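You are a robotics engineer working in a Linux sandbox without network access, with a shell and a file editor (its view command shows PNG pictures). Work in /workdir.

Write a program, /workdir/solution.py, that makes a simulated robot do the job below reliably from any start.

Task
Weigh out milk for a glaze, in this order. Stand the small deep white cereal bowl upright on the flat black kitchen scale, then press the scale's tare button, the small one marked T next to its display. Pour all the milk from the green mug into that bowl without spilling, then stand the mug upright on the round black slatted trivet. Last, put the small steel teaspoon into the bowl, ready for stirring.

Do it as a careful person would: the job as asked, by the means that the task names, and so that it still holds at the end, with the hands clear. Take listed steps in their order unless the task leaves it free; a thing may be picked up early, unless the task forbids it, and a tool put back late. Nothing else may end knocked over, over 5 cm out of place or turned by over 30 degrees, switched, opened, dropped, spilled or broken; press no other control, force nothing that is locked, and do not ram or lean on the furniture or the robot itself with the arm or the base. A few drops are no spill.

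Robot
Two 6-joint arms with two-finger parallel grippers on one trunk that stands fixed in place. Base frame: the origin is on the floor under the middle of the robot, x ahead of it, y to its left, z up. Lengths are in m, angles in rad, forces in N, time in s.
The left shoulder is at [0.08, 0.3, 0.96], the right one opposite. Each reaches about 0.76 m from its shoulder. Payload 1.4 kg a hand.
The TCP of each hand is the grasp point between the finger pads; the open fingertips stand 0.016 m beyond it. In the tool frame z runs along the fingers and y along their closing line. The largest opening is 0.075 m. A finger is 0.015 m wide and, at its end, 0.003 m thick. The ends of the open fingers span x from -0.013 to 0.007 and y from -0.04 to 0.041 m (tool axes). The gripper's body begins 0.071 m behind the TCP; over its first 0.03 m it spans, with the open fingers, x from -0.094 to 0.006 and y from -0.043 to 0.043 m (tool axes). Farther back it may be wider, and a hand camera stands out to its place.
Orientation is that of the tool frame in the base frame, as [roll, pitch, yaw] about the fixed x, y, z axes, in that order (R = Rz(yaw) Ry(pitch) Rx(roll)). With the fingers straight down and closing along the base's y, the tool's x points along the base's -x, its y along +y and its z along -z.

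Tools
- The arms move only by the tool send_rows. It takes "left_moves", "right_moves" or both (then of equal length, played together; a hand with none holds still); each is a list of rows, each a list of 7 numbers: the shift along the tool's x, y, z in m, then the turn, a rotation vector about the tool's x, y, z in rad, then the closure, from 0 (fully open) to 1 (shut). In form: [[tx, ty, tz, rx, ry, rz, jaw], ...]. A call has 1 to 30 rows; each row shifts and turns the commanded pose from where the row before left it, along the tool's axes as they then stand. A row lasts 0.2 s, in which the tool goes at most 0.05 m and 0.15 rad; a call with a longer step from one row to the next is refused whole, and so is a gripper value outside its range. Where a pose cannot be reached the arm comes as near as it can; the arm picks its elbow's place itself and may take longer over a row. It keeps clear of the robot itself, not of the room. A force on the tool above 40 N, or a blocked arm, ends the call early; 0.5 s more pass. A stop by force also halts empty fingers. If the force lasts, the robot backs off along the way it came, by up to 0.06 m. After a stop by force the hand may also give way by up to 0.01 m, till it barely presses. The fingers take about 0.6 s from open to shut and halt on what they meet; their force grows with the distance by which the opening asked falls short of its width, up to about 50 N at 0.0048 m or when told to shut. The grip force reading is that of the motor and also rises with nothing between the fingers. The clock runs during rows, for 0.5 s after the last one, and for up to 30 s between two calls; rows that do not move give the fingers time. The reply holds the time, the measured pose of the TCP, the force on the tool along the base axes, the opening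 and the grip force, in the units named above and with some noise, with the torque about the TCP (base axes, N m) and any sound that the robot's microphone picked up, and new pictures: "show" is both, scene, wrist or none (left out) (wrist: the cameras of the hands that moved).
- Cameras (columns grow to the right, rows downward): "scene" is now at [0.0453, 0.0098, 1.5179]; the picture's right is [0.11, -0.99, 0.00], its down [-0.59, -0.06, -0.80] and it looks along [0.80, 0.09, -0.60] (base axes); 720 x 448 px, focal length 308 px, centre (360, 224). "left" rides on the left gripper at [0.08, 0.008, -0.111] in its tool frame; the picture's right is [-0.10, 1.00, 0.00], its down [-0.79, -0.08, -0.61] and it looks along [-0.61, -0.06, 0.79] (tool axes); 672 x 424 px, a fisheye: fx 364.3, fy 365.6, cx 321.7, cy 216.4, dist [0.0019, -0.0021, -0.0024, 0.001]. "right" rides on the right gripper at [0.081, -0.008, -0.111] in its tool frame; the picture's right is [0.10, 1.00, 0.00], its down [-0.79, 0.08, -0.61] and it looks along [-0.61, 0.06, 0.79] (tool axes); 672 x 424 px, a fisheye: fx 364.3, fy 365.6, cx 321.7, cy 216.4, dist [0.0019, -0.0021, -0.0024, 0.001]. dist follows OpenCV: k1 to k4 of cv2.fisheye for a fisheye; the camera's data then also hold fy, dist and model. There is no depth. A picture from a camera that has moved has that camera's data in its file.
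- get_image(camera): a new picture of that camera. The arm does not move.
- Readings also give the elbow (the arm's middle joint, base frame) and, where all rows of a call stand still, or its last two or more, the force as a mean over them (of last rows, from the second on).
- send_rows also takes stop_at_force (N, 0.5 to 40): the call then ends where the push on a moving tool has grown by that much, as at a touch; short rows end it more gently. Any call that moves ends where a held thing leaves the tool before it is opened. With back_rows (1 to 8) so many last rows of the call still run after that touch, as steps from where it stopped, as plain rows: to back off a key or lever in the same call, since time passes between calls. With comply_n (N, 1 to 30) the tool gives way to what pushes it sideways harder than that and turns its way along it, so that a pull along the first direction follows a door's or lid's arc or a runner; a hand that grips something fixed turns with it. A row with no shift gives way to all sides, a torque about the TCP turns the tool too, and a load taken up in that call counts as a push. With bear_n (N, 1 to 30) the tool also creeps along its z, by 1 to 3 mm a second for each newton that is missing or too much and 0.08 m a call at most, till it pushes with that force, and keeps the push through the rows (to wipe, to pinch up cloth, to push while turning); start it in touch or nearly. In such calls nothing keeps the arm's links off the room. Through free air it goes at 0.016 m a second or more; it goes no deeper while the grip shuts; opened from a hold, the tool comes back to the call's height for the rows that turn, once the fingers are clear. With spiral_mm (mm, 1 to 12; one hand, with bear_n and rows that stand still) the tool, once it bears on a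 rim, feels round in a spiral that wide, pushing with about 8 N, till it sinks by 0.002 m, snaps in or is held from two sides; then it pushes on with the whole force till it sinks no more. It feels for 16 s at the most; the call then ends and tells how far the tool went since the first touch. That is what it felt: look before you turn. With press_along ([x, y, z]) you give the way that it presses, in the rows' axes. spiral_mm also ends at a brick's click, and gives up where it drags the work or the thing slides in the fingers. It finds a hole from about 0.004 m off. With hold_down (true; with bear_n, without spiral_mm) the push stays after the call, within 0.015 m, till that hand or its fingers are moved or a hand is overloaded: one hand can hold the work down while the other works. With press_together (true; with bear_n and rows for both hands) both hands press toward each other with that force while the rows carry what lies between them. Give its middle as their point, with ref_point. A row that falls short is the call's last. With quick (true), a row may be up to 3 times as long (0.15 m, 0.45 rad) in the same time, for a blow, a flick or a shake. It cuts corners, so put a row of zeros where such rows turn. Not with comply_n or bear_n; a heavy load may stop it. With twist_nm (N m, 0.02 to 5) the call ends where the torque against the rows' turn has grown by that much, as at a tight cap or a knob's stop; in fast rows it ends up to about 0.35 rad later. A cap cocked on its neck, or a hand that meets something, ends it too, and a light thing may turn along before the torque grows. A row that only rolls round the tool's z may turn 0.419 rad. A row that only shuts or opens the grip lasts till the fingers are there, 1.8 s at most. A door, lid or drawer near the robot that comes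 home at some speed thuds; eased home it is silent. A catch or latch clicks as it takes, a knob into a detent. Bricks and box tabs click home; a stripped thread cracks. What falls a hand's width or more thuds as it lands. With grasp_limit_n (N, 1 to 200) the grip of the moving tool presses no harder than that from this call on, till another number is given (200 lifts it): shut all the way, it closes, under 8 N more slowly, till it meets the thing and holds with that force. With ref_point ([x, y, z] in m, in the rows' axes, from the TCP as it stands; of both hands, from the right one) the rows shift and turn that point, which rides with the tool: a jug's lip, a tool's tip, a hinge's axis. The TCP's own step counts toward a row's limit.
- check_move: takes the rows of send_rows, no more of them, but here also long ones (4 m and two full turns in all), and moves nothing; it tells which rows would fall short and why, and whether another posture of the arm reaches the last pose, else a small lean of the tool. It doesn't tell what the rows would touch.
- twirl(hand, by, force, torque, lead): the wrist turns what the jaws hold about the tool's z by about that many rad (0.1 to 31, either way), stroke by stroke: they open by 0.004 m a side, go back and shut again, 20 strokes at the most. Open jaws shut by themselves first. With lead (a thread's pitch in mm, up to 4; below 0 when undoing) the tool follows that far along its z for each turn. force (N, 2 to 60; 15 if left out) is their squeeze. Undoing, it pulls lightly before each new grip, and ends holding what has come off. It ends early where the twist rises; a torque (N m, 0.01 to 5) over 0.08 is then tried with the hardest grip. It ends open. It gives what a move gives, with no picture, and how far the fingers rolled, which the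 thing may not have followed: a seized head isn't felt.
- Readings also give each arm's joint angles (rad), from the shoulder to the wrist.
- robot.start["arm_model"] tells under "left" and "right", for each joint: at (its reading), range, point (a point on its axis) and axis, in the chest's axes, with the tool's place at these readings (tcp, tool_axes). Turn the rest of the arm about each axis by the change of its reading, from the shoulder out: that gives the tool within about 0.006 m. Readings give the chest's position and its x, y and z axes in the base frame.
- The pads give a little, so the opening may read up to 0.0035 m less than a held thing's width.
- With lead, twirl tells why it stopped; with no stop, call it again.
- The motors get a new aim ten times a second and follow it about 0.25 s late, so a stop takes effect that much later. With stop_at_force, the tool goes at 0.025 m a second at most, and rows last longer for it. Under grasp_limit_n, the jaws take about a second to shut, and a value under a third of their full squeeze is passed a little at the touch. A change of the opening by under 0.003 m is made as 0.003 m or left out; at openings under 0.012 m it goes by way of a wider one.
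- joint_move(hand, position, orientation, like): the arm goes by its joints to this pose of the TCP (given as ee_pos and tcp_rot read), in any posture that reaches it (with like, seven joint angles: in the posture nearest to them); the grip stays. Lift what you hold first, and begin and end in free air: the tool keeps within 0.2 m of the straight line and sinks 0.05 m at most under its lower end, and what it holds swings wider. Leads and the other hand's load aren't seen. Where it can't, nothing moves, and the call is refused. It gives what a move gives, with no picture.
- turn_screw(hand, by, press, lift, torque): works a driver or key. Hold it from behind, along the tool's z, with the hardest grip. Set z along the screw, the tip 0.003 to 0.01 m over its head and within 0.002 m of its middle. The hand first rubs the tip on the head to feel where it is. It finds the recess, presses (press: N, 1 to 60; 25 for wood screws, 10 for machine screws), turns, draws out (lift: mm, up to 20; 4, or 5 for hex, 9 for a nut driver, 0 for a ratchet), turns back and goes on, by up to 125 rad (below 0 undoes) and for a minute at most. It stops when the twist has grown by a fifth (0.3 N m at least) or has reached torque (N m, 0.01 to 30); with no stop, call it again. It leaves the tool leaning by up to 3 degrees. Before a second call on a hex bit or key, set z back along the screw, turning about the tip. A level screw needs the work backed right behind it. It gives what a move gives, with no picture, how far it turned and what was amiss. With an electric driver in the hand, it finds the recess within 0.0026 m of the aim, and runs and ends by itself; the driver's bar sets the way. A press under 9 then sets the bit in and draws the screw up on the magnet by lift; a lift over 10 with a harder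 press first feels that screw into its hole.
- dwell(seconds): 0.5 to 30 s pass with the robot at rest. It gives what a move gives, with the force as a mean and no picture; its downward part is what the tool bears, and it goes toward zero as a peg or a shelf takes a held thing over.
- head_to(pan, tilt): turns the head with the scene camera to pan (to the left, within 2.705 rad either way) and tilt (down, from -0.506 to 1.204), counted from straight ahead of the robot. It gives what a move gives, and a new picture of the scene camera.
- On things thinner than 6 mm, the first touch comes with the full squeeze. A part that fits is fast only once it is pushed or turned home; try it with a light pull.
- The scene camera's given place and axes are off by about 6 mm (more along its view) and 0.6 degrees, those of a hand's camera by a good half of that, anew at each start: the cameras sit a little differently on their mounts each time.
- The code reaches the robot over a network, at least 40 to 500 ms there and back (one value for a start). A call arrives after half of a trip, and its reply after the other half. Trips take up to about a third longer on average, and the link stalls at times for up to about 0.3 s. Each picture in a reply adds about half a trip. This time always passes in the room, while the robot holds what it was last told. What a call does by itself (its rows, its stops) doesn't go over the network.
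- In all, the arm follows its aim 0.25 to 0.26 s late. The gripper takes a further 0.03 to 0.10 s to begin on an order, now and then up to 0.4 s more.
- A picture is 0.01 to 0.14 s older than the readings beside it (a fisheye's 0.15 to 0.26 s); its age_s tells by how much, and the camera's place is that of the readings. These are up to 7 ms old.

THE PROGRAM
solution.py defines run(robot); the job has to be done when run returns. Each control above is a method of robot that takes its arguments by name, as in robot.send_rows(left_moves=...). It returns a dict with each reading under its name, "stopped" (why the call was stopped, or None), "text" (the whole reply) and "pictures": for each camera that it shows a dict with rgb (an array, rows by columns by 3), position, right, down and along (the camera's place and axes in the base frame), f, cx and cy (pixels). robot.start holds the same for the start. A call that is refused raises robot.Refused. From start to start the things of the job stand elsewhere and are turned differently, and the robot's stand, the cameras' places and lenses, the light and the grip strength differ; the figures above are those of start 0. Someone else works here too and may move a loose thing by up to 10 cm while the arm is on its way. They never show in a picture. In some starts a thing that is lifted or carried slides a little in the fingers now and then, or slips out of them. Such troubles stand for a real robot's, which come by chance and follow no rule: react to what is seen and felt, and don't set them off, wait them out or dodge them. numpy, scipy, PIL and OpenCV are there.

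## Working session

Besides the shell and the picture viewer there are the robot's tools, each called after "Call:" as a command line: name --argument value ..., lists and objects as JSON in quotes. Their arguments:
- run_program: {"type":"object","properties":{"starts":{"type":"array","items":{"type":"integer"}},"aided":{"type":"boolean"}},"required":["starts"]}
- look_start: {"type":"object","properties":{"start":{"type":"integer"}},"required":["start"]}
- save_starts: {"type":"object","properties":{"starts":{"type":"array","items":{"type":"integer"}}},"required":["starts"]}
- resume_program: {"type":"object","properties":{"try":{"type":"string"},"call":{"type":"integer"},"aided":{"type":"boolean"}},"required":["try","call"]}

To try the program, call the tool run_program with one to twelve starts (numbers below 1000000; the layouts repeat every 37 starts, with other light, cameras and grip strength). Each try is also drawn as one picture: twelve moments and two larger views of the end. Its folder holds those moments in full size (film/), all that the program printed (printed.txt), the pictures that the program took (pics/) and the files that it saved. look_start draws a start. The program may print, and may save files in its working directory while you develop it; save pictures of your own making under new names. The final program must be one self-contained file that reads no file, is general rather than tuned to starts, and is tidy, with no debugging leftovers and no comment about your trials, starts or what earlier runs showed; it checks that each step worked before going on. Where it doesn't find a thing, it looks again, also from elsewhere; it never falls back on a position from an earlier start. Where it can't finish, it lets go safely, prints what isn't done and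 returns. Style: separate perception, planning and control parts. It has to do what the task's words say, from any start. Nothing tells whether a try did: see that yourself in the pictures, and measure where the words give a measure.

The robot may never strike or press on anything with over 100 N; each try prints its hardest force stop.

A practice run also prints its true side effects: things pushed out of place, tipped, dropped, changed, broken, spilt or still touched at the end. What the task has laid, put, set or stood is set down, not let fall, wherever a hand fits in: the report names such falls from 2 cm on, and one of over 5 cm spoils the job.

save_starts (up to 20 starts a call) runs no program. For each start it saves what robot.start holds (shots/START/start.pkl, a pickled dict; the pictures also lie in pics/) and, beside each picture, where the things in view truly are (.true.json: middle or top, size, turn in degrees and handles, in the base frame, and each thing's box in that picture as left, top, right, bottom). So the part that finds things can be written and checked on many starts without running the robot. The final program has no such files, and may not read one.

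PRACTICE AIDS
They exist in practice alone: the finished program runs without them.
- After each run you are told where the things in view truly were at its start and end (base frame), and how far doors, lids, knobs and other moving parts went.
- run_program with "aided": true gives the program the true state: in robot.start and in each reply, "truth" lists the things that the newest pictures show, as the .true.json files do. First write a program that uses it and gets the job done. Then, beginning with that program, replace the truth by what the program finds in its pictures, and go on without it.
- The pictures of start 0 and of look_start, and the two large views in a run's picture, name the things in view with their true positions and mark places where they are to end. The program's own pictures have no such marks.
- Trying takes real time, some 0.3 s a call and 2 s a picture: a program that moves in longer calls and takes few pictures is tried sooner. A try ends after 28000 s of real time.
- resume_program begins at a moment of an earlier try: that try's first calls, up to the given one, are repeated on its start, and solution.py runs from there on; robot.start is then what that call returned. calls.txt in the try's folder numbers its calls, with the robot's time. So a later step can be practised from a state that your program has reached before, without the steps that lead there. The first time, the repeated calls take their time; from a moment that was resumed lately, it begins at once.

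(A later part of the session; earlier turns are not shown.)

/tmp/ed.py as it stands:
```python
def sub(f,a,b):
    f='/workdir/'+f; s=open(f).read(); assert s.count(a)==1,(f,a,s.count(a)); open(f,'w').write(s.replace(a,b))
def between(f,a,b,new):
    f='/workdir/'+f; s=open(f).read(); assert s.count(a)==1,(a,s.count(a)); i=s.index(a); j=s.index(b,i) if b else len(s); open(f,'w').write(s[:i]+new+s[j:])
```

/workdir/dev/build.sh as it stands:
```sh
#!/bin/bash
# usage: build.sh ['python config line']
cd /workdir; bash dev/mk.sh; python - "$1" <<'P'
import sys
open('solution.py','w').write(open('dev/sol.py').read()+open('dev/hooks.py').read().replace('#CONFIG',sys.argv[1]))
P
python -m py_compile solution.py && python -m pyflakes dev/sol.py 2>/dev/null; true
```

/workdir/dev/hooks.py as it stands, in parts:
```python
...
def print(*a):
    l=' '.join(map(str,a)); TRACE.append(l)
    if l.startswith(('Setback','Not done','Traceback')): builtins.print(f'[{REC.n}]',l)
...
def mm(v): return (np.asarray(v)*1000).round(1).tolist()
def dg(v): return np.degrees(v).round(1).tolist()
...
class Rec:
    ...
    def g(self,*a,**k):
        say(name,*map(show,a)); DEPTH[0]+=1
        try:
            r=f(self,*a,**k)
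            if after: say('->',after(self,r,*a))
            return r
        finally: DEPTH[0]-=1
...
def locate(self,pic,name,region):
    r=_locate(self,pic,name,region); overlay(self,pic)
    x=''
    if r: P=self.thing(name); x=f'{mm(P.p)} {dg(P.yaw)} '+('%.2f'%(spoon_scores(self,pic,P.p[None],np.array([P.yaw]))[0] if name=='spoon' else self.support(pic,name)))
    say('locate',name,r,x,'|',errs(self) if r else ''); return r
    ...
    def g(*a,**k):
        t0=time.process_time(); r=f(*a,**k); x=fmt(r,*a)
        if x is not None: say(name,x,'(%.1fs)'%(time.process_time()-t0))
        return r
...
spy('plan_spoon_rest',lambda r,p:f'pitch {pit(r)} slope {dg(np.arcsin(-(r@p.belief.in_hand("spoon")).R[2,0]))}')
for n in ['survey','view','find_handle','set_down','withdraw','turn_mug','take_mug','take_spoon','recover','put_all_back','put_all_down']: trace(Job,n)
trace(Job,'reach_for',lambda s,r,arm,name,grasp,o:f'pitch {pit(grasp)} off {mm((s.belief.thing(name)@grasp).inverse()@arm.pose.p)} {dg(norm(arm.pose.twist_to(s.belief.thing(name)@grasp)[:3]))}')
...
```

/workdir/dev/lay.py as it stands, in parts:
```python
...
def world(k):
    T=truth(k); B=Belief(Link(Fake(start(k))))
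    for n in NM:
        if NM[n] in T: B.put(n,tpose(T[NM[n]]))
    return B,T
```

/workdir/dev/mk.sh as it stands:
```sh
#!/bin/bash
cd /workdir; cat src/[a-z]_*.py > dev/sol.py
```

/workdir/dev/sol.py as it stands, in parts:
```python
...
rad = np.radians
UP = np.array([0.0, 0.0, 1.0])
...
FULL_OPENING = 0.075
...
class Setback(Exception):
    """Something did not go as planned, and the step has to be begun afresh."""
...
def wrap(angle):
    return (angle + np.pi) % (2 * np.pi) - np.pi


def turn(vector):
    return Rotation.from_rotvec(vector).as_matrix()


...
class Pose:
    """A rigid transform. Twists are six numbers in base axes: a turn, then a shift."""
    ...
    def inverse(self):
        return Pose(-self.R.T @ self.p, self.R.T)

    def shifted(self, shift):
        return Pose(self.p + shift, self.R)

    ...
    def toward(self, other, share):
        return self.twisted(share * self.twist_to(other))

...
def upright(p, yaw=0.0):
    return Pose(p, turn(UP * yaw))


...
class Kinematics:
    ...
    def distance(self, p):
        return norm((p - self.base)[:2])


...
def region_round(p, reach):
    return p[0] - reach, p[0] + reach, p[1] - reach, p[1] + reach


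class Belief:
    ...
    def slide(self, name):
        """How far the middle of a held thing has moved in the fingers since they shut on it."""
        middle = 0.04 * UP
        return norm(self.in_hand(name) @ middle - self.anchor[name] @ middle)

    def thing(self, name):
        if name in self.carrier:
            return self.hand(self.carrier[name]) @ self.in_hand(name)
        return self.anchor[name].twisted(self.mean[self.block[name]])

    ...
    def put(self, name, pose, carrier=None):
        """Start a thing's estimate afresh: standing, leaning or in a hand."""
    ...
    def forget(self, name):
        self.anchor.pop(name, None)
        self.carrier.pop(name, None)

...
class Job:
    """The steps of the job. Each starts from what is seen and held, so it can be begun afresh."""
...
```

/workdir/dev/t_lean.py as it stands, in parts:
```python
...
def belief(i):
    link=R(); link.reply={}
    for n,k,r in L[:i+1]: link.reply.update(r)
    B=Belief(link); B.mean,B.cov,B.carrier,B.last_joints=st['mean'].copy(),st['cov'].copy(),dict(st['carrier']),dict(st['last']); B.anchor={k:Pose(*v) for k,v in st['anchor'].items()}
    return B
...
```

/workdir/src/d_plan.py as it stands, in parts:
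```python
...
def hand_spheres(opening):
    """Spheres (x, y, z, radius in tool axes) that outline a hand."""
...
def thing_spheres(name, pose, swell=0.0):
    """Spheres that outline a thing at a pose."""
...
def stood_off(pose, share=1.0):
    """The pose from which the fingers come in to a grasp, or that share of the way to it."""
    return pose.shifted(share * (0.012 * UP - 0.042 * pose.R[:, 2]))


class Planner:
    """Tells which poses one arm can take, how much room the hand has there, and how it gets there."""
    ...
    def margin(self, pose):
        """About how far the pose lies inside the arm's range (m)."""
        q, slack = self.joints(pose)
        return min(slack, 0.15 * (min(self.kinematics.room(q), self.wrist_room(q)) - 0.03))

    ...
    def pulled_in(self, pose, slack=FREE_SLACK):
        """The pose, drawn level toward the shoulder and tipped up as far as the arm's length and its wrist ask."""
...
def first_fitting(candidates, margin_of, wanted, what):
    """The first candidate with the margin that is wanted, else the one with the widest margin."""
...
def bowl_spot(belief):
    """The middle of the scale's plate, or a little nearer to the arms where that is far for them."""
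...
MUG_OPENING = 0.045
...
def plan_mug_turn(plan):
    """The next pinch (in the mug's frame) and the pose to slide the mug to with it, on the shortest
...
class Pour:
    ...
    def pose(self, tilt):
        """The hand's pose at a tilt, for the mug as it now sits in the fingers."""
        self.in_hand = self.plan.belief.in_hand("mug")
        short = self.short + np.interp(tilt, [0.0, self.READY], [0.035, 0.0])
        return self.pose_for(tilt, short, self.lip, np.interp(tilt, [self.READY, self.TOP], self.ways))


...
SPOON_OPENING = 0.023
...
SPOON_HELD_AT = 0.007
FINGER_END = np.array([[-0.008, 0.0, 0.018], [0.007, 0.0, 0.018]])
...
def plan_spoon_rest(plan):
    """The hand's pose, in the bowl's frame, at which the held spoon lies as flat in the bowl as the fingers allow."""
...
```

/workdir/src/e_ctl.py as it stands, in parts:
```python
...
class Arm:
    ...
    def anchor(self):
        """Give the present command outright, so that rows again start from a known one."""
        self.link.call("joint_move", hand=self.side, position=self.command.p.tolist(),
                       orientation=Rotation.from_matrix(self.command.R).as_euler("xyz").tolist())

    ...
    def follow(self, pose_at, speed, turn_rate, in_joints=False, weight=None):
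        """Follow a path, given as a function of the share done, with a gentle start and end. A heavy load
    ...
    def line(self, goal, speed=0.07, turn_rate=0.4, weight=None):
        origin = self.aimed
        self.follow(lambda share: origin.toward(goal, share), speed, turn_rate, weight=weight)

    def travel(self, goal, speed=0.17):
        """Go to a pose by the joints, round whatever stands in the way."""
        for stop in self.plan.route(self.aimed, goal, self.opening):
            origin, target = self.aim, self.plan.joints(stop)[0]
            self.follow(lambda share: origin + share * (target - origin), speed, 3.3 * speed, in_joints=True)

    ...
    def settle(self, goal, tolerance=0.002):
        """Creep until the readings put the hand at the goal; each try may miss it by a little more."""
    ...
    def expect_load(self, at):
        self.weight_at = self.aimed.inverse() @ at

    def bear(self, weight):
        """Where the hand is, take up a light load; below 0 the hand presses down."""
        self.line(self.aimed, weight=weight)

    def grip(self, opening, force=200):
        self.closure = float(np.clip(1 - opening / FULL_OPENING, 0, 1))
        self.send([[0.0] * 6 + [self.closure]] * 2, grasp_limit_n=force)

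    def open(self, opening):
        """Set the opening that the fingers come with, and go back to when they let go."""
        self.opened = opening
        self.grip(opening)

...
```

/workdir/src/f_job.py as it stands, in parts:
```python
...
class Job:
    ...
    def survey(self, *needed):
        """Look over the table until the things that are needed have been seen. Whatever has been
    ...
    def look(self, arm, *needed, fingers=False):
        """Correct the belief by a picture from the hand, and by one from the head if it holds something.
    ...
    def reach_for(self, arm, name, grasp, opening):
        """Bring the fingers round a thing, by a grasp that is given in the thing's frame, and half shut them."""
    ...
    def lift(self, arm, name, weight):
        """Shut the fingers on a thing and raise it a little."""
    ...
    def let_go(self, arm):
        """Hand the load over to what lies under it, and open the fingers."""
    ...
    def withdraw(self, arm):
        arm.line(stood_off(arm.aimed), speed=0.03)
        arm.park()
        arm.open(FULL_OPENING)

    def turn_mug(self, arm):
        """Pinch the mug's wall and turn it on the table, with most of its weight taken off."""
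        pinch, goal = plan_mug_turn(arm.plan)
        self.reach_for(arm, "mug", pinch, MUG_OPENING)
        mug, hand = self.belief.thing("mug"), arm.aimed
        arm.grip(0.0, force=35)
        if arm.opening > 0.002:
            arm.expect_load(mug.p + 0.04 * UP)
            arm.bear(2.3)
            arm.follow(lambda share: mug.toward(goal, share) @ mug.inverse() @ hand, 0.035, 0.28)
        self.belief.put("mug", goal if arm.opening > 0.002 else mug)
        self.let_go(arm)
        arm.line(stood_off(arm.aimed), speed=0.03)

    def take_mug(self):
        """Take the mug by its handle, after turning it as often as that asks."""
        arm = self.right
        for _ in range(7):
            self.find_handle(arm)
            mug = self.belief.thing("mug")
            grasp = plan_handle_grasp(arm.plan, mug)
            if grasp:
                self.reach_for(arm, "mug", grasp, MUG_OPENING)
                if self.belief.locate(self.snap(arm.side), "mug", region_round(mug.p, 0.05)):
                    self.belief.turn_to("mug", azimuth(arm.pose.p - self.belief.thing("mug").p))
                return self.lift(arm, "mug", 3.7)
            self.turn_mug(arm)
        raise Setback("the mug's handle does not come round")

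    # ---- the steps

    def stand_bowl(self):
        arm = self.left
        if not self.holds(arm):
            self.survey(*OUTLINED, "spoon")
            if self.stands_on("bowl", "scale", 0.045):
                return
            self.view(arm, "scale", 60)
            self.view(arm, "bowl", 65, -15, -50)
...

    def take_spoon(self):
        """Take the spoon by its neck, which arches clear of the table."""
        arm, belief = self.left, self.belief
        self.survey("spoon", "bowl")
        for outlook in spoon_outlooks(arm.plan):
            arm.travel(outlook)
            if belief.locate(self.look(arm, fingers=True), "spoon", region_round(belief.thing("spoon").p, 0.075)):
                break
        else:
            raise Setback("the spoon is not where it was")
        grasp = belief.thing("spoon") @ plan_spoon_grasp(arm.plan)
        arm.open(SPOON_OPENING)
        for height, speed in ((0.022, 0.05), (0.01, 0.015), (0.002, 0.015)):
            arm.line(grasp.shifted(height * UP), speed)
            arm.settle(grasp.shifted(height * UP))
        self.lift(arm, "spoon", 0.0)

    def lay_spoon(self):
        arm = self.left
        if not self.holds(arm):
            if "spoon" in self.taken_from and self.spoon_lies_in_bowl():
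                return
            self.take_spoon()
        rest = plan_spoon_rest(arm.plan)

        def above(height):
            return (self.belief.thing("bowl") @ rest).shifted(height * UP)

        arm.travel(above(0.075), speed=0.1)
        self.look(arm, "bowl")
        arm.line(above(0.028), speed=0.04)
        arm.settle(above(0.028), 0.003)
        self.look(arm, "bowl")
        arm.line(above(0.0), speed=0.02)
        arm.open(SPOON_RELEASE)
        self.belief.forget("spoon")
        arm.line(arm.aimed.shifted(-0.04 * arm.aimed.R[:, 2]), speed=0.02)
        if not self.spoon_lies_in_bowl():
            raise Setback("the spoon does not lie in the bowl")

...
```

```bash
cd /workdir/dev; cat > x.py <<'E'
from ed import *
P='src/d_plan.py'; C='src/e_ctl.py'; J='src/f_job.py'
between(P,'def plan_spoon_grasp(plan):','def plan_spoon_rest(plan):','''def plan_spoon_turn(plan):
    """The pose to turn the spoon to first, or None. One that points away from the arm can only be
    taken the wrong way round for laying it into the bowl."""
    spoon = plan.belief.thing("spoon")
    bearing, spheres = plan.kinematics.bearing(spoon.p), thing_spheres("spoon", upright(np.zeros(3)))
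    if np.cos(spoon.yaw - bearing) < np.cos(rad(44)):
        return None
    yaws = sorted(bearing + rad([-75, -60, 60, 75]), key=lambda yaw: abs(wrap(yaw - spoon.yaw)))
    poses = (upright(spoon.p, yaw) for yaw in yaws)
    return first_fitting(poses, lambda pose: plan.clearance(pose, spheres, ["spoon", "table"]), 0.015, "turn the spoon")


def plan_spoon_grasp(plan):
    """The pose, in the spoon's frame, that has the shut fingers' ends on the table under its arched handle.
    The finger toward the robot should be the higher one and close to the spoon, or it may catch on the
    table's edge."""
    spoon, turned = plan.belief.thing("spoon"), plan_spoon_turn(plan)
    safe_side, place = 8 * np.sin(spoon.yaw), np.array([SPOON_HELD_AT, -0.002 * np.sin(spoon.yaw), 0.0])
    straight_down = np.diag([-1, 1, -1] if turned else [1, -1, -1])
    choices = sorted(product(range(-28, 29, 8), range(-32, 33, 4), range(-24, 25, 4)),
                     key=lambda c: 0.7 * abs(c[0] - 12) + abs(c[1] - safe_side) + 0.7 * abs(c[2]))
    turns = (turn(UP * rad(skew)) @ turn([rad(aside), 0, 0]) @ turn([0, -rad(lean), 0]) @ straight_down
             for lean, aside, skew in choices)
    grasps = (Pose(place - np.r_[0.011 * R[:2, 2], min(FINGER_END @ R[2])], R) for R in turns)

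    def room(pose):
        clearance = plan.clearance(pose, hand_spheres(SPOON_OPENING), ["spoon", "table"])
        return min(clearance, plan.margin(pose) - 0.002, plan.margin(pose.shifted(0.01 * UP)))

    return first_fitting(grasps, lambda grasp: min(room(pose @ grasp) for pose in filter(None, (spoon, turned))),
                         0.006, "take the spoon")


def spoon_outlooks(plan):
    """Free poses from which the whole spoon shows. They are much like the grasp, so the hand errs alike in both."""
    spoon, grasp = plan.belief.thing("spoon"), plan_spoon_grasp(plan)
    poses = (plan.pulled_in(spoon @ grasp.shifted([ahead * np.sign(grasp.R[0, 0]), 0, height]))
             for ahead, height in ((0.04, 0.045), (0.02, 0.07), (0.04, 0.1)))
    return [pose for pose in poses if plan.clearance(pose, hand_spheres(FULL_OPENING)) > 0.012]


''')
E
python x.py; cd ..; bash dev/mk.sh; cd dev; cat > t_spg3.py <<'E'
from lay import *
import sys,time
rng=np.random.default_rng(int(sys.argv[1])); ok=0;n=0
while n<int(sys.argv[2]):
    k=rng.integers(37); B,T=world(k); L=Planner('left',B); B.mean[B.block['left'].start+3]=rad(rng.normal()*2)
    spot=bowl_spot(B); B.put('bowl',upright(spot)); B.put('mug',B.thing('trivet').shifted(.018*UP))
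    p=B.thing('spoon').p+[rng.uniform(0,.13),rng.uniform(-.08,.08),0]; S=upright(p,rng.uniform(-np.pi,np.pi)); B.put('spoon',S)
    gap=L.clearance(S,thing_spheres('spoon',upright(np.zeros(3))),['spoon','table'])
    if gap<0: continue
    n+=1; o=[k,mm(p[:2]),'rel',dg(wrap(S.yaw-L.kinematics.bearing(p))),'gap',mm(gap),'r',mm(L.kinematics.distance(p))]; t=time.time()
    try:
        for i in range(3):
            tn=plan_spoon_turn(L); g=plan_spoon_grasp(L); P=B.thing('spoon')@g
            o+=['| lean',dg(np.arcsin(g.R[2,0])),'aside',dg(np.arcsin(g.R[2,1])),'m',mm(L.margin(P)),'views',len(spoon_outlooks(L))]
            if not tn: break
            o+=['TURN',dg(wrap(tn.yaw-S.yaw))]; B.put('spoon',tn)
        B.forget('spoon'); B.anchor['spoon']=g.inverse(); B.carrier['spoon']='left'
        r=B.thing('bowl')@plan_spoon_rest(L); s=r@g.inverse(); o+=['slope',dg(np.arcsin(-s.R[2,0])),'h',mm(s.p[2]-spot[2])]; ok+=1
    except Setback as e: o+=['FAIL',e]
    print(*o,'%.0fs'%(time.time()-t),flush=True)
print(ok,n)
E
(OMP_NUM_THREADS=1 python t_spg3.py 0 30 > /tmp/a.txt &  OMP_NUM_THREADS=1 python t_spg3.py 1 30 > /tmp/b.txt; wait); cat /tmp/a.txt /tmp/b.txt
```

```text
20 [503.4 296.2] rel -167.4 gap 59.4 r 443.4 | lean -4.0 aside 0.0 m 32.6 views 3 slope 41.1 h 51.5 1s
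34 [578.8 238.1] rel 21.7 gap 41.4 r 522.4 | lean -28.0 aside 0.0 m 42.7 views 3 TURN 38.3 | lean 19.9 aside -4.0 m 10.9 views 3 slope 51.6 h 63.4 3s
11 [591.  295.4] rel 179.5 gap 13.2 r 531.0 | lean -20.0 aside 0.0 m 24.4 views 3 slope 38.0 h 47.4 1s
36 [704.8 189.1] rel -58.5 gap 42.1 r 654.5 | lean 10.2 aside -32.0 m 13.5 views 3 slope 56.9 h 65.8 4s
17 [631.3 377.1] rel -46.7 gap 49.3 r 576.4 | lean 11.7 aside -12.0 m 10.7 views 3 slope 42.0 h 52.8 2s
32 [587.1 275.2] rel -156.2 gap 42.7 r 527.8 | lean -19.9 aside 4.0 m 15.3 views 3 slope 38.0 h 47.6 1s
12 [587.6 148.8] rel -131.3 gap 9.4 r 548.8 | lean -19.8 aside -8.0 m 9.7 views 3 slope 43.6 h 53.0 2s
35 [513.9 326.2] rel 169.9 gap 51.8 r 454.7 | lean -4.0 aside 0.0 m 19.9 views 3 slope 41.1 h 51.5 1s
34 [575.3 255.6] rel 145.3 gap 24.5 r 517.1 | lean -19.9 aside -4.0 m 11.9 views 3 slope 38.0 h 47.3 1s
1 [658.5 263. ] rel 158.0 gap 68.8 r 599.6 | lean -26.8 aside 16.0 m 14.4 views 3 slope 37.8 h 47.0 1s
7 [539.2 273.1] rel 34.2 gap 44.7 r 480.1 | lean -12.0 aside 0.0 m 18.7 views 3 TURN 25.8 | lean 11.9 aside -8.0 m 11.3 views 3 slope 44.1 h 55.8 2s
16 [592.4 318.5] rel -49.0 gap 60.4 r 532.8 | lean 12.0 aside 0.0 m 9.2 views 3 slope 44.9 h 56.9 2s
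15 [567.2 235.7] rel -120.4 gap 25.6 r 511.4 | lean 11.5 aside -16.0 m 13.0 views 3 slope 48.8 h 58.7 3s
30 [500.6 260.6] rel -25.4 gap 29.7 r 442.3 | lean -12.0 aside -4.0 m 51.7 views 3 TURN -34.6 | lean 11.9 aside 8.0 m 14.6 views 3 slope 46.8 h 59.0 2s
15 [491.3 158.4] rel -133.5 gap 30.3 r 454.1 | lean -4.0 aside 0.0 m 17.2 views 3 slope 41.1 h 51.5 1s
9 [631.3 279. ] rel -132.3 gap 11.7 r 571.7 | lean -27.7 aside -8.0 m 15.9 views 3 slope 37.8 h 47.1 1s
36 [735.6 253.1] rel 93.3 gap 102.6 r 677.4 FAIL there is no way to take the spoon 1s
23 [522.4 135.2] rel 96.9 gap 22.5 r 490.8 | lean 11.9 aside 8.0 m 25.9 views 3 slope 50.4 h 60.6 2s
31 [544.4 245.6] rel 28.5 gap 32.8 r 487.6 | lean -12.0 aside 0.0 m 18.0 views 3 TURN 31.5 | lean 12.0 aside -4.0 m 12.9 views 3 slope 38.1 h 49.2 1s
36 [686.1 201.4] rel 175.4 gap 103.4 r 634.0 | lean -23.5 aside 32.0 m 12.9 views 3 FAIL there is no way to lay the spoon into the bowl 3s
2 [591.4 189.8] rel 1.7 gap 32.6 r 542.8 | lean -27.9 aside -4.0 m 44.2 views 3 TURN 58.3 | lean 12.0 aside 4.0 m 8.1 views 3 slope 56.9 h 67.1 3s
33 [672.  201.5] rel 7.9 gap 1.4 r 619.9 FAIL there is no way to turn the spoon 0s
1 [601.3 294.7] rel -13.7 gap 98.8 r 541.3 | lean -19.8 aside 8.0 m 12.0 views 3 TURN -46.3 | lean 20.0 aside 0.0 m 12.4 views 3 slope 56.9 h 67.9 3s
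9 [603.5 286.2] rel -112.7 gap 6.3 r 543.7 | lean 11.3 aside -20.0 m 12.4 views 3 slope 42.3 h 52.0 2s
7 [627.1 304. ] rel 112.5 gap 18.0 r 567.3 | lean 10.2 aside 32.0 m 11.8 views 3 slope 44.1 h 53.4 2s
22 [538.3 209. ] rel 112.0 gap 3.9 r 486.9 | lean 11.9 aside 8.0 m 16.0 views 3 slope 43.0 h 53.4 2s
17 [657.9 374.6] rel 99.7 gap 27.1 r 602.5 | lean 10.6 aside 28.0 m 10.4 views 3 slope 38.6 h 47.8 2s
8 [514.  240.1] rel 134.2 gap 34.0 r 458.1 | lean -4.0 aside 0.0 m 24.3 views 3 slope 45.5 h 56.2 1s
7 [629.7 384.1] rel 115.4 gap 104.4 r 576.1 | lean 3.5 aside 28.0 m 11.2 views 3 slope 44.1 h 57.6 2s
14 [506.9 249.4] rel 72.7 gap 39.9 r 450.0 | lean 12.0 aside -4.0 m 29.6 views 3 slope 40.8 h 52.5 1s
27 30
17 [572.7 474.8] rel -86.6 gap 128.1 r 541.7 | lean 11.9 aside -8.0 m 9.4 views 3 slope 37.1 h 47.1 1s
3 [608.  213.8] rel 112.8 gap 22.3 r 554.7 | lean 3.8 aside 20.0 m 11.2 views 3 slope 37.6 h 50.2 1s
7 [648. 343.] rel 10.7 gap 102.6 r 589.8 | lean -26.8 aside -16.0 m 10.7 views 3 TURN 49.3 | lean 19.5 aside 12.0 m 11.1 views 3 slope 46.3 h 59.0 3s
13 [638.2 205.8] rel 144.8 gap 14.3 r 585.8 | lean -27.7 aside 8.0 m 16.5 views 3 slope 37.8 h 46.9 1s
7 [558.6 228.1] rel 60.7 gap 9.1 r 504.0 | lean -3.4 aside 32.0 m 59.4 views 3 slope 44.2 h 53.7 4s
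9 [567.5 261. ] rel -153.0 gap 24.3 r 509.0 | lean -19.9 aside 4.0 m 29.6 views 3 slope 38.0 h 47.6 1s
0 [607.1 238.8] rel 54.0 gap 19.6 r 550.5 | lean 16.9 aside 32.0 m 63.6 views 3 slope 49.5 h 60.5 5s
33 [597.4 223. ] rel 17.4 gap 27.4 r 542.9 | lean -27.9 aside -4.0 m 37.4 views 3 TURN 42.6 | lean 12.0 aside 4.0 m 8.1 views 3 slope 50.4 h 60.9 3s
7 [633.4 323.9] rel 107.8 gap 36.7 r 574.1 | lean 3.7 aside 24.0 m 9.9 views 3 slope 37.9 h 47.3 1s
12 [555.6 269.3] rel -120.9 gap 108.0 r 496.6 | lean 3.9 aside -12.0 m 10.5 views 3 slope 58.7 h 67.1 3s
24 [524.7 150.8] rel -62.7 gap 23.3 r 488.0 | lean 11.9 aside 8.0 m 9.2 views 3 slope 56.5 h 67.2 3s
24 [518.2 131.9] rel -66.1 gap 34.5 r 487.9 | lean 12.0 aside 4.0 m 20.3 views 3 slope 56.9 h 67.1 3s
24 [518.7 154.6] rel 71.8 gap 49.0 r 481.1 | lean 12.0 aside -4.0 m 18.5 views 3 slope 56.9 h 66.5 3s
9 [544.4 196.7] rel 78.7 gap 3.9 r 495.3 | lean 12.0 aside 0.0 m 17.1 views 3 slope 43.5 h 54.5 1s
6 [557.6 153.1] rel -85.6 gap 12.7 r 518.7 | lean 12.0 aside -4.0 m 10.0 views 3 slope 49.5 h 60.1 2s
17 [564.7 471.3] rel 25.3 gap 142.1 r 532.9 | lean -19.8 aside -8.0 m 12.9 views 3 TURN 34.7 | lean 20.0 aside 0.0 m 10.9 views 3 slope 41.2 h 52.4 2s
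12 [549.7 191.5] rel -134.4 gap 51.8 r 501.6 | lean -19.9 aside 4.0 m 21.6 views 3 slope 38.0 h 47.6 1s
25 [533.2 204.2] rel 114.7 gap 17.9 r 482.8 | lean 11.7 aside 12.0 m 17.0 views 3 slope 49.1 h 59.1 3s
3 [548.4 204.5] rel 38.5 gap 48.7 r 497.6 | lean -20.0 aside 0.0 m 25.7 views 3 TURN 21.5 | lean 12.0 aside -4.0 m 10.1 views 3 slope 44.1 h 54.8 1s
8 [562.9 220.7] rel 8.4 gap 5.2 r 509.2 | lean -20.0 aside 0.0 m 35.8 views 3 TURN 51.6 | lean 12.0 aside -4.0 m 11.1 views 3 slope 50.4 h 61.5 2s
7 [612.9 360.3] rel -57.5 gap 81.8 r 556.3 | lean 28.0 aside 0.0 m 8.8 views 3 slope 47.4 h 59.6 2s
17 [659.8 397.7] rel -90.9 gap 46.9 r 607.7 | lean 10.6 aside -28.0 m 13.0 views 3 slope 41.8 h 51.2 2s
9 [601.5 256. ] rel 56.1 gap 2.4 r 543.2 | lean 20.0 aside 0.0 m 11.5 views 3 slope 43.2 h 55.2 2s
20 [575.3 250.8] rel -127.2 gap 5.3 r 517.6 | lean -16.9 aside -32.0 m 98.1 views 3 slope 32.2 h 43.0 6s
26 [530.7 246.5] rel -116.9 gap 16.8 r 473.7 | lean 11.7 aside -12.0 m 23.3 views 3 slope 44.1 h 54.3 1s
33 [593.3 214.3] rel 176.3 gap 10.9 r 540.3 | lean -20.0 aside 0.0 m 20.8 views 3 slope 38.0 h 47.4 1s
12 [639.4 259.1] rel 150.1 gap 118.6 r 580.8 | lean -27.9 aside 4.0 m 9.6 views 3 slope 38.2 h 47.3 1s
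32 [558.6 161.4] rel -52.5 gap 9.4 r 517.6 | lean 12.0 aside 0.0 m 12.0 views 3 slope 48.0 h 59.4 2s
19 [641.8 295.8] rel -130.8 gap 28.1 r 582.0 | lean -27.3 aside -12.0 m 17.8 views 3 slope 37.8 h 46.9 1s
30 [504.2 140.9] rel -135.4 gap 30.8 r 471.8 | lean -12.0 aside 4.0 m 25.7 views 3 slope 41.6 h 52.0 1s
30 30
```

```bash
cd /workdir/dev; cat > x.py <<'E'
from ed import *
P='src/d_plan.py'; C='src/e_ctl.py'; J='src/f_job.py'
between(J,'    def turn_mug(self, arm):','    def take_mug(self):','''    def slide(self, arm, name, goal):
        """Shut the fingers on a thing, slide it to a pose with its weight taken off the table, and let go."""
        pose, hand = self.belief.thing(name), arm.aimed
        arm.grip(0.0, force=35)
        if arm.opening > 0.002:
            arm.expect_load(pose.p + 0.04 * UP)
            arm.bear(2.3)
            arm.follow(lambda share: pose.toward(goal, share) @ pose.inverse() @ hand, 0.035, 0.28)
        self.belief.put(name, goal if arm.opening > 0.002 else pose)
        self.let_go(arm)

''')
sub(J,'''            self.turn_mug(arm)
''','''            pinch, goal = plan_mug_turn(arm.plan)
            self.reach_for(arm, "mug", pinch, MUG_OPENING)
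            self.slide(arm, "mug", goal)
            arm.line(stood_off(arm.aimed), speed=0.03)
''')
between(J,'    def take_spoon(self):','    def lay_spoon(self):','')
sub(J,'''    # ---- the steps
''','''    def reach_for_spoon(self, arm):
        """Bring the fingers round the spoon's neck, which arches clear of the table. A spoon that has
        been in the fingers before may lie on its back, so they then go right down."""
        belief = self.belief
        for outlook in spoon_outlooks(arm.plan):
            arm.travel(outlook)
            if belief.locate(self.look(arm, fingers=True), "spoon", region_round(belief.thing("spoon").p, 0.075)):
                break
        else:
            raise Setback("the spoon is not where it was")
        grasp = belief.thing("spoon") @ plan_spoon_grasp(arm.plan)
        arm.open(SPOON_OPENING)
        for height, speed in ((0.022, 0.05), (0.01, 0.015), (-0.001 if "spoon" in self.taken_from else 0.002, 0.015)):
            arm.line(grasp.shifted(height * UP), speed)
            arm.settle(grasp.shifted(height * UP))

    def take_spoon(self):
        """Take the spoon, after turning it if it points the wrong way."""
        arm = self.left
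        for _ in range(3):
            self.survey("spoon", "bowl")
            self.reach_for_spoon(arm)
            goal = plan_spoon_turn(arm.plan)
            if goal is None:
                return self.lift(arm, "spoon", 0.0)
            self.slide(arm, "spoon", goal)
            self.withdraw(arm)
        raise Setback("the spoon does not come round")

    # ---- the steps
''')
sub('dev/hooks.py',"'withdraw','turn_mug',","'withdraw','slide',")
E
python x.py; cd ..; dev/build.sh "Job.TRIES=5; RESUME='/workdir/runs/048_start44/ck_156_lay_spoon.pkl'"; ls runs/048_start*/ck_*lay_spoon.pkl
```

```text
runs/048_start44/ck_132_lay_spoon.pkl
runs/048_start44/ck_156_lay_spoon.pkl
runs/048_start44/ck_166_lay_spoon.pkl
runs/048_start44/ck_176_lay_spoon.pkl
runs/048_start44/ck_186_lay_spoon.pkl
runs/048_start49/ck_160_lay_spoon.pkl
runs/048_start68/ck_163_lay_spoon.pkl
runs/048_start70/ck_180_lay_spoon.pkl
runs/048_start71/ck_324_lay_spoon.pkl
runs/048_start72/ck_135_lay_spoon.pkl
runs/048_start74/ck_161_lay_spoon.pkl
```

Call:
resume_program --try "048_start44" --call 156 --aided true

```text
start 44: the program ran to its end; ended at 406 s after 42 calls; force stops 0; side effects: none; picture: runs/049_start44/film.png
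truly, at the start (base frame, m): cereal bowl middle [0.685, 0.355, 0.914], turned 6.0 degrees; kitchen scale middle [0.68, 0.135, 0.889], turned -90.0 degrees; kitchen scale tare button middle [0.594, 0.08, 0.899], slid to -0.0 (shut 0.0, open 0.002); mug middle [0.641, -0.026, 0.927], turned -158.0 degrees; trivet middle [0.714, -0.228, 0.889], turned -180.0 degrees; teaspoon middle [0.523, 0.307, 0.887], turned -115.0 degrees
truly, at the end (base frame, m): cereal bowl middle [0.666, 0.116, 0.932], turned -20.0 degrees; kitchen scale middle [0.68, 0.135, 0.889], turned -90.0 degrees; kitchen scale tare button middle [0.594, 0.08, 0.899], slid to -0.0 (shut 0.0, open 0.002); mug middle [0.693, -0.231, 0.945], turned -162.0 degrees; trivet middle [0.714, -0.228, 0.889], turned -180.0 degrees; teaspoon middle [0.7, 0.101, 0.947], turned 165.0 degrees
truly, parts that move: kitchen scale tare button slides from 0 (shut) to 2 (open) mm: -0 at the start, -0 to 1.5 on the way, -0 at the end; cutlery drawer slides from 0 (shut) to 400 (open) mm: 0 at the start, 0 to 0 on the way, 0 at the end
[198   406] cpu 3
```

```bash
cd /workdir; grep -v "stops so far" runs/049_start44/trace.txt | cut -c1-130
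```

```text
[156     0] ===== lay_spoon
[156     0] view left bowl 50 -20 70
[159   323]  left {'scale': 0.98, 'trivet': 0.79, 'bowl': 0.98, 'mug': 0.75} hand [1.4, 0.3, 2.0] 0.3 | scale [-2.1, 4.6] 0.0 bowl
[159   323] steel_in_bowl 0.0 (0.0s)
[159   323] view left bowl 50 20 -70
[162   332]  left {'scale': 1.0, 'bowl': 0.98} hand [0.1, -1.2, -0.1] 0.1 | scale [-2.3, 4.7] 0.0 bowl [-1.5, 4.7] mug [-3.7, 5.6]
[162   332] steel_in_bowl 0.0 (0.0s)
[164   338] take_spoon
[164   338]  survey spoon bowl
[165   339]   scene {'scale': 0.78, 'trivet': 1.0, 'bowl': 0.94, 'mug': 0.58} | scale [-2.3, 4.7] 0.0 bowl [-1.5, 4.7] mug [-3.7, 
[165   339]   locate spoon True [608.1, 311.8, 880.0] -153.5 0.27 | scale [-2.3, 4.7] 0.0 bowl [-1.5, 4.7] mug [-3.7, 5.7] -0.6 tr
[165   339]  plan_spoon_grasp pitch 61.7 near finger up 4.0 lean -27.9 (0.2s)
[168   345]  left {'scale': 1.0, 'bowl': 1.0} hand [-0.2, -0.5, 0.1] 0.2 | scale [-2.3, 4.7] 0.0 bowl [-1.6, 4.6] mug [-3.7, 5.7] 
[168   345]  locate spoon True [607.6, 311.7, 880.0] -154.0 0.25 | scale [-2.3, 4.7] 0.0 bowl [-1.6, 4.6] mug [-3.7, 5.7] -0.6 tri
[168   345]  plan_spoon_grasp pitch 61.7 near finger up 4.0 lean -27.9 (0.1s)
[176   360]  lift left spoon 0.0
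[176   360]   tip in spoon frame [6.0, 0.9, 3.3] force [6.8, -1.1, 2.6] 18
[177   362]   grip 0.0 -> 4.5
[178   365]   true (11, 0.911)
[178   365]   -> opening 4.5 weight 0.0
[178   365] plan_spoon_rest pitch 24.0 slope 37.8 (0.4s)
[180   372] lag left [-0.1, -0.2, 10.7] [0.0, 0.1, -1.9, 0.6, 0.1, -0.1] lead [0.1, -0.8, -0.7, -0.5, -0.3, -0.3]
[183   375] left {'bowl': 0.96, 'mug': 0.87} hand [1.0, -0.2, -0.1] 0.3 | scale [-2.3, 4.8] -0.0 bowl [-1.5, 4.7] mug [-4.2, 5.8] 
[184   375] scene {'scale': 0.89, 'trivet': 1.0, 'bowl': 0.92, 'mug': 0.61} | scale [-2.3, 4.8] -0.0 bowl [-1.5, 4.7] mug [-4.2, 5
[189   384] left {'mug': 0.95} hand [-0.7, -0.3, 0.3] 0.1 | scale [-2.4, 4.8] 0.0 bowl [-1.6, 4.7] mug [-4.1, 5.9] -0.6 trivet [-6
[190   384] scene {'scale': 0.87, 'trivet': 1.0, 'bowl': 0.88, 'mug': 0.65} | scale [-2.4, 4.8] 0.0 bowl [-1.6, 4.7] mug [-4.1, 5.
[193   393] view left bowl 50 -20 70
[196   398]  left {'scale': 1.0, 'trivet': 0.64, 'bowl': 0.98, 'mug': 0.62} hand [0.4, -0.6, 0.6] 0.4 | scale [-2.3, 4.9] 0.0 bowl
[196   398] steel_in_bowl 0.061143236325718074 (0.0s)
[198   406] cpu 3
```

View /workdir/runs/049_start44/film.png

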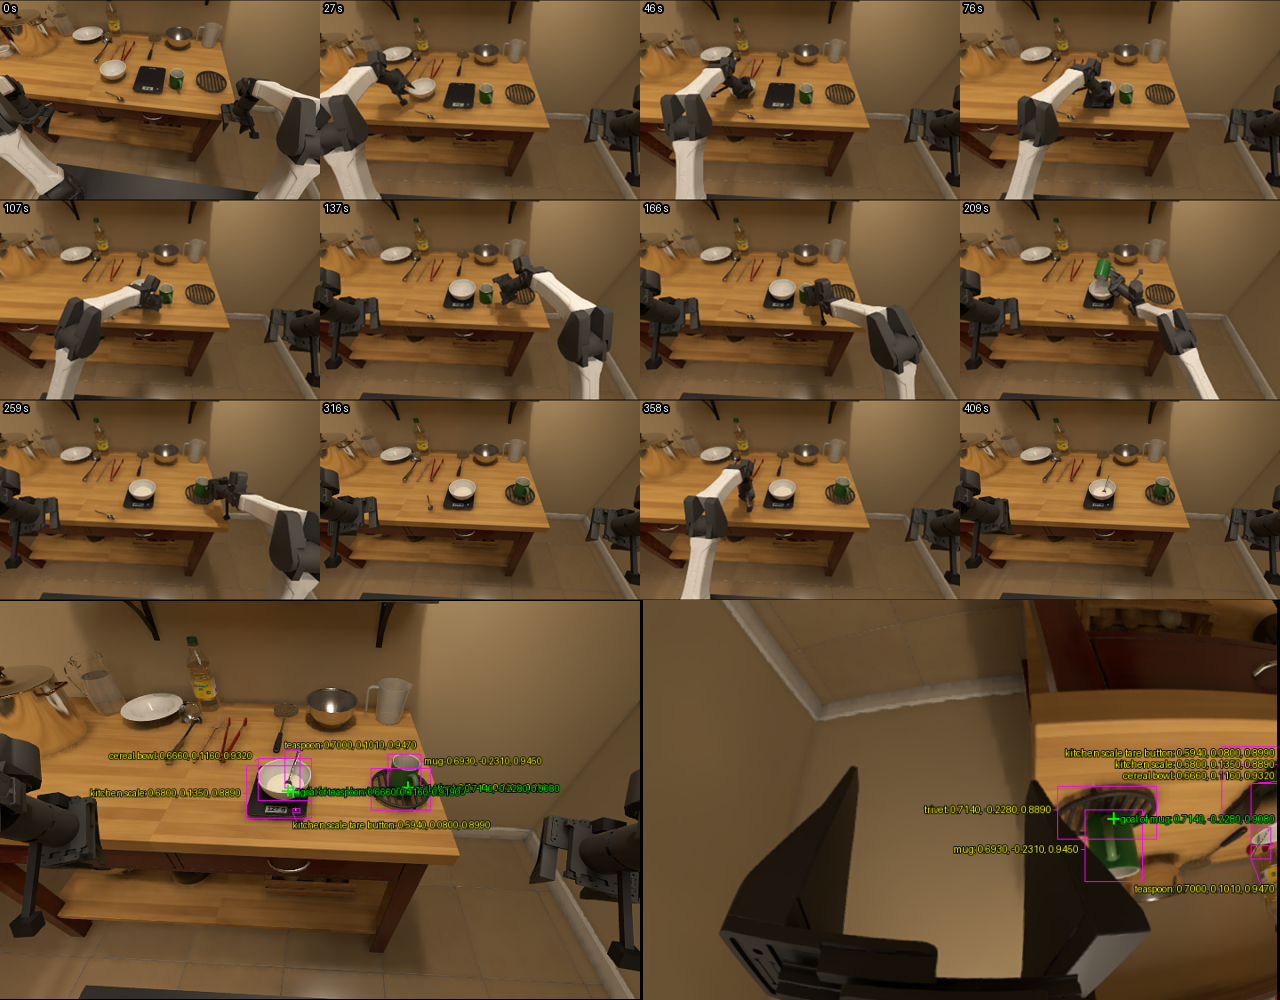

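```bash
cd /workdir; cat > dev/p_turn.py <<'E'
Job.TRIES=4
_pst=plan_spoon_turn; PH=[0]
def plan_spoon_turn(plan):
    if PH[0]: return _pst(plan)
    s=plan.belief.thing('spoon'); return upright(s.p+np.array(SHIFT),plan.kinematics.bearing(s.p)+rad(REL))
_slide=Job.slide
def _sl(self,arm,name,goal):
    _slide(self,arm,name,goal); PH[0]+=name=='spoon'
Job.slide=_sl
E
dev/build.sh "SHIFT=[0.03,0.0,0]; REL=5; RESUME='/workdir/runs/048_start72/ck_135_lay_spoon.pkl'
$(cat dev/p_turn.py)"
```

```text
(no output)
```

Call:
resume_program --try "048_start72" --call 135 --aided true

```text
start 72: the program ran to its end; ended at 336 s after 73 calls; force stops 0; side effects: none; picture: runs/050_start72/film.png
truly, at the start (base frame, m): cereal bowl middle [0.703, 0.356, 0.914], turned -94.0 degrees; kitchen scale middle [0.699, 0.138, 0.889], turned -107.0 degrees; kitchen scale tare button middle [0.601, 0.111, 0.899], slid to -0.0 (shut 0.0, open 0.002); mug middle [0.652, -0.044, 0.927], turned 180.0 degrees; trivet middle [0.628, -0.216, 0.889], turned -163.0 degrees; teaspoon middle [0.512, 0.268, 0.887], turned -69.0 degrees; cutlery drawer middle [0.731, 0.099, 0.725], slid to 0.0 (shut 0.0, open 0.4)
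truly, at the end (base frame, m): cereal bowl middle [0.688, 0.113, 0.932], turned -125.0 degrees; kitchen scale middle [0.699, 0.138, 0.889], turned -107.0 degrees; kitchen scale tare button middle [0.601, 0.111, 0.899], slid to -0.0 (shut 0.0, open 0.002); mug middle [0.608, -0.222, 0.945], turned -157.0 degrees; trivet middle [0.628, -0.216, 0.889], turned -163.0 degrees; teaspoon middle [0.689, 0.074, 0.948], turned 88.0 degrees
truly, parts that move: kitchen scale tare button slides from 0 (shut) to 2 (open) mm: -0 at the start, -0 to 1.5 on the way, -0 at the end; cutlery drawer slides from 0 (shut) to 400 (open) mm: 0 at the start, 0 to 0 on the way, 0 at the end
[208   336] cpu 7
```

```bash
cd /workdir; grep -v "stops so far" runs/050_start72/trace.txt | sed 's/| scale.*spoon/| spoon/' | cut -c1-130; cd runs/050_start72; ls ov_* | tr '\n' ' '
```

```text
[135     0] ===== lay_spoon
[135     0] take_spoon
[135     0]  survey spoon bowl
[136   209]   scene {'scale': 0.75, 'trivet': 1.0, 'bowl': 0.95, 'mug': 0.56} | spoon [-11.8, -2.8] -1.0
[136   209]   locate spoon True [513.2, 265.9, 880.0] -70.0 0.24 | spoon [1.2, -2.1] -1.0
[136   209]  plan_spoon_grasp pitch 77.4 near finger up 4.0 lean -12.0 (0.0s)
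[139   214]  left {'scale': 0.98} hand [0.4, 0.3, -0.4] 0.2 | spoon [1.2, -2.1] -1.0
[139   214]  locate spoon True [514.3, 267.1, 880.0] -68.5 0.24 | spoon [2.3, -0.9] 0.5
[139   214]  plan_spoon_grasp pitch 77.4 near finger up 4.0 lean -12.0 (0.0s)
[146   225]  slide left spoon [544.3, 267.1, 880.0]
[147   227]   grip 0.0 -> 4.8
[149   234]   lag left [3.9, -1.7, 8.5] [0.2, -0.5, -0.9, -0.1, -0.3, -0.0] lead [-0.1, 0.8, -0.6, -0.5, 0.3, 0.3]
[151   238]  withdraw left
[155   245]  survey spoon bowl
[156   246]   scene {'scale': 0.72, 'trivet': 1.0, 'bowl': 0.95, 'mug': 0.56} | spoon [-0.7, -0.9] -0.1
[156   246]   locate spoon True [568.6, 265.3, 880.0] -172.0 0.18 | spoon [23.6, -2.7] -173.0
[156   246]  plan_spoon_grasp pitch 70.0 near finger up 0.0 lean -20.0 (0.1s)
[159   251]  left {'scale': 0.98, 'bowl': 1.0} hand [-0.2, -0.1, -0.1] 0.1 | spoon [23.6, -2.7] -173.0
[159   251]  locate spoon True [547.6, 266.5, 880.0] 0.5 0.24 | spoon [2.6, -1.5] -0.5
[159   251]  plan_spoon_grasp pitch 78.0 near finger up 0.0 lean -12.0 (0.0s)
[165   259]  slide left spoon [547.6, 266.5, 880.0]
[166   262]   grip 0.0 -> 4.8
[167   263]   lag left [3.1, -1.5, 9.5] [0.0, -1.1, -0.1, -0.4, -0.3, 0.4] lead [-0.2, -1.3, 0.7, -0.6, -0.3, 0.3]
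[168   268]   lag left [-0.7, -0.7, 9.7] [0.1, -1.2, 0.1, 0.3, -0.0, 0.2] lead [-0.2, -0.9, 0.7, 0.5, 0.3, 0.4]
[170   271]  withdraw left
[174   278]  survey spoon bowl
[175   279]   scene {'scale': 0.72, 'trivet': 1.0, 'bowl': 0.95, 'mug': 0.56} | spoon [4.6, 2.5] -0.9
[175   279]   locate spoon True [544.3, 262.9, 880.0] 58.0 0.27 | spoon [1.3, -1.1] 1.0
[175   279]  plan_spoon_grasp pitch 75.6 near finger up 8.0 lean 11.9 (0.0s)
[178   286]  left {'scale': 1.0, 'bowl': 1.0} hand [0.4, -0.3, -0.4] 0.2 | spoon [1.3, -1.1] 1.0
[178   286]  locate spoon True [547.1, 267.8, 880.0] 57.0 0.19 | spoon [4.1, 3.8] 0.0
[178   286]  plan_spoon_grasp pitch 75.6 near finger up 8.0 lean 11.9 (0.0s)
[187   300]  lift left spoon 0.0
[187   300]   tip in spoon frame [10.7, -1.8, 4.9] force [11.5, -4.0, 4.2] 5
[188   301]   grip 0.0 -> 4.5
[189   303]   true (17, 0.913)
[189   303]   -> opening 4.5 weight 0.0
[189   303] plan_spoon_rest pitch 36.0 slope 46.9 (2.3s)
[193   314] left {'trivet': 0.71, 'bowl': 0.9, 'mug': 0.65} hand [1.3, 0.1, 1.7] 0.3 | spoon* [-1.2, 1.6, -3.7] tilt 68.0
[194   314] scene {'scale': 0.81, 'trivet': 1.0, 'bowl': 0.9, 'mug': 0.53} | spoon* [-1.2, 1.6, -3.7] tilt 68.0
[199   320] left {'trivet': 0.45, 'bowl': 1.0, 'mug': 0.62} hand [-0.4, -0.1, -1.4] 0.1 | spoon* [-1.6, 2.6, -4.0] tilt 68.3
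[200   320] scene {'scale': 0.82, 'trivet': 1.0, 'mug': 0.54} | spoon* [-1.6, 2.6, -4.0] tilt 68.3
[203   327] view left bowl 50 -20 70
[206   331]  left {'scale': 1.0, 'bowl': 0.96, 'mug': 0.88} hand [-0.1, -0.0, 1.1] 0.1 | scale [-0.3, -2.5] -0.5 bowl [0.8, -2.1] 
[206   331] steel_in_bowl 0.07081239927955256 (0.0s)
[208   336] cpu 7
ov_136.jpg ov_139.jpg ov_156.jpg ov_159.jpg ov_175.jpg ov_178.jpg ov_193.jpg ov_194.jpg ov_199.jpg ov_200.jpg ov_206.jpg 
```

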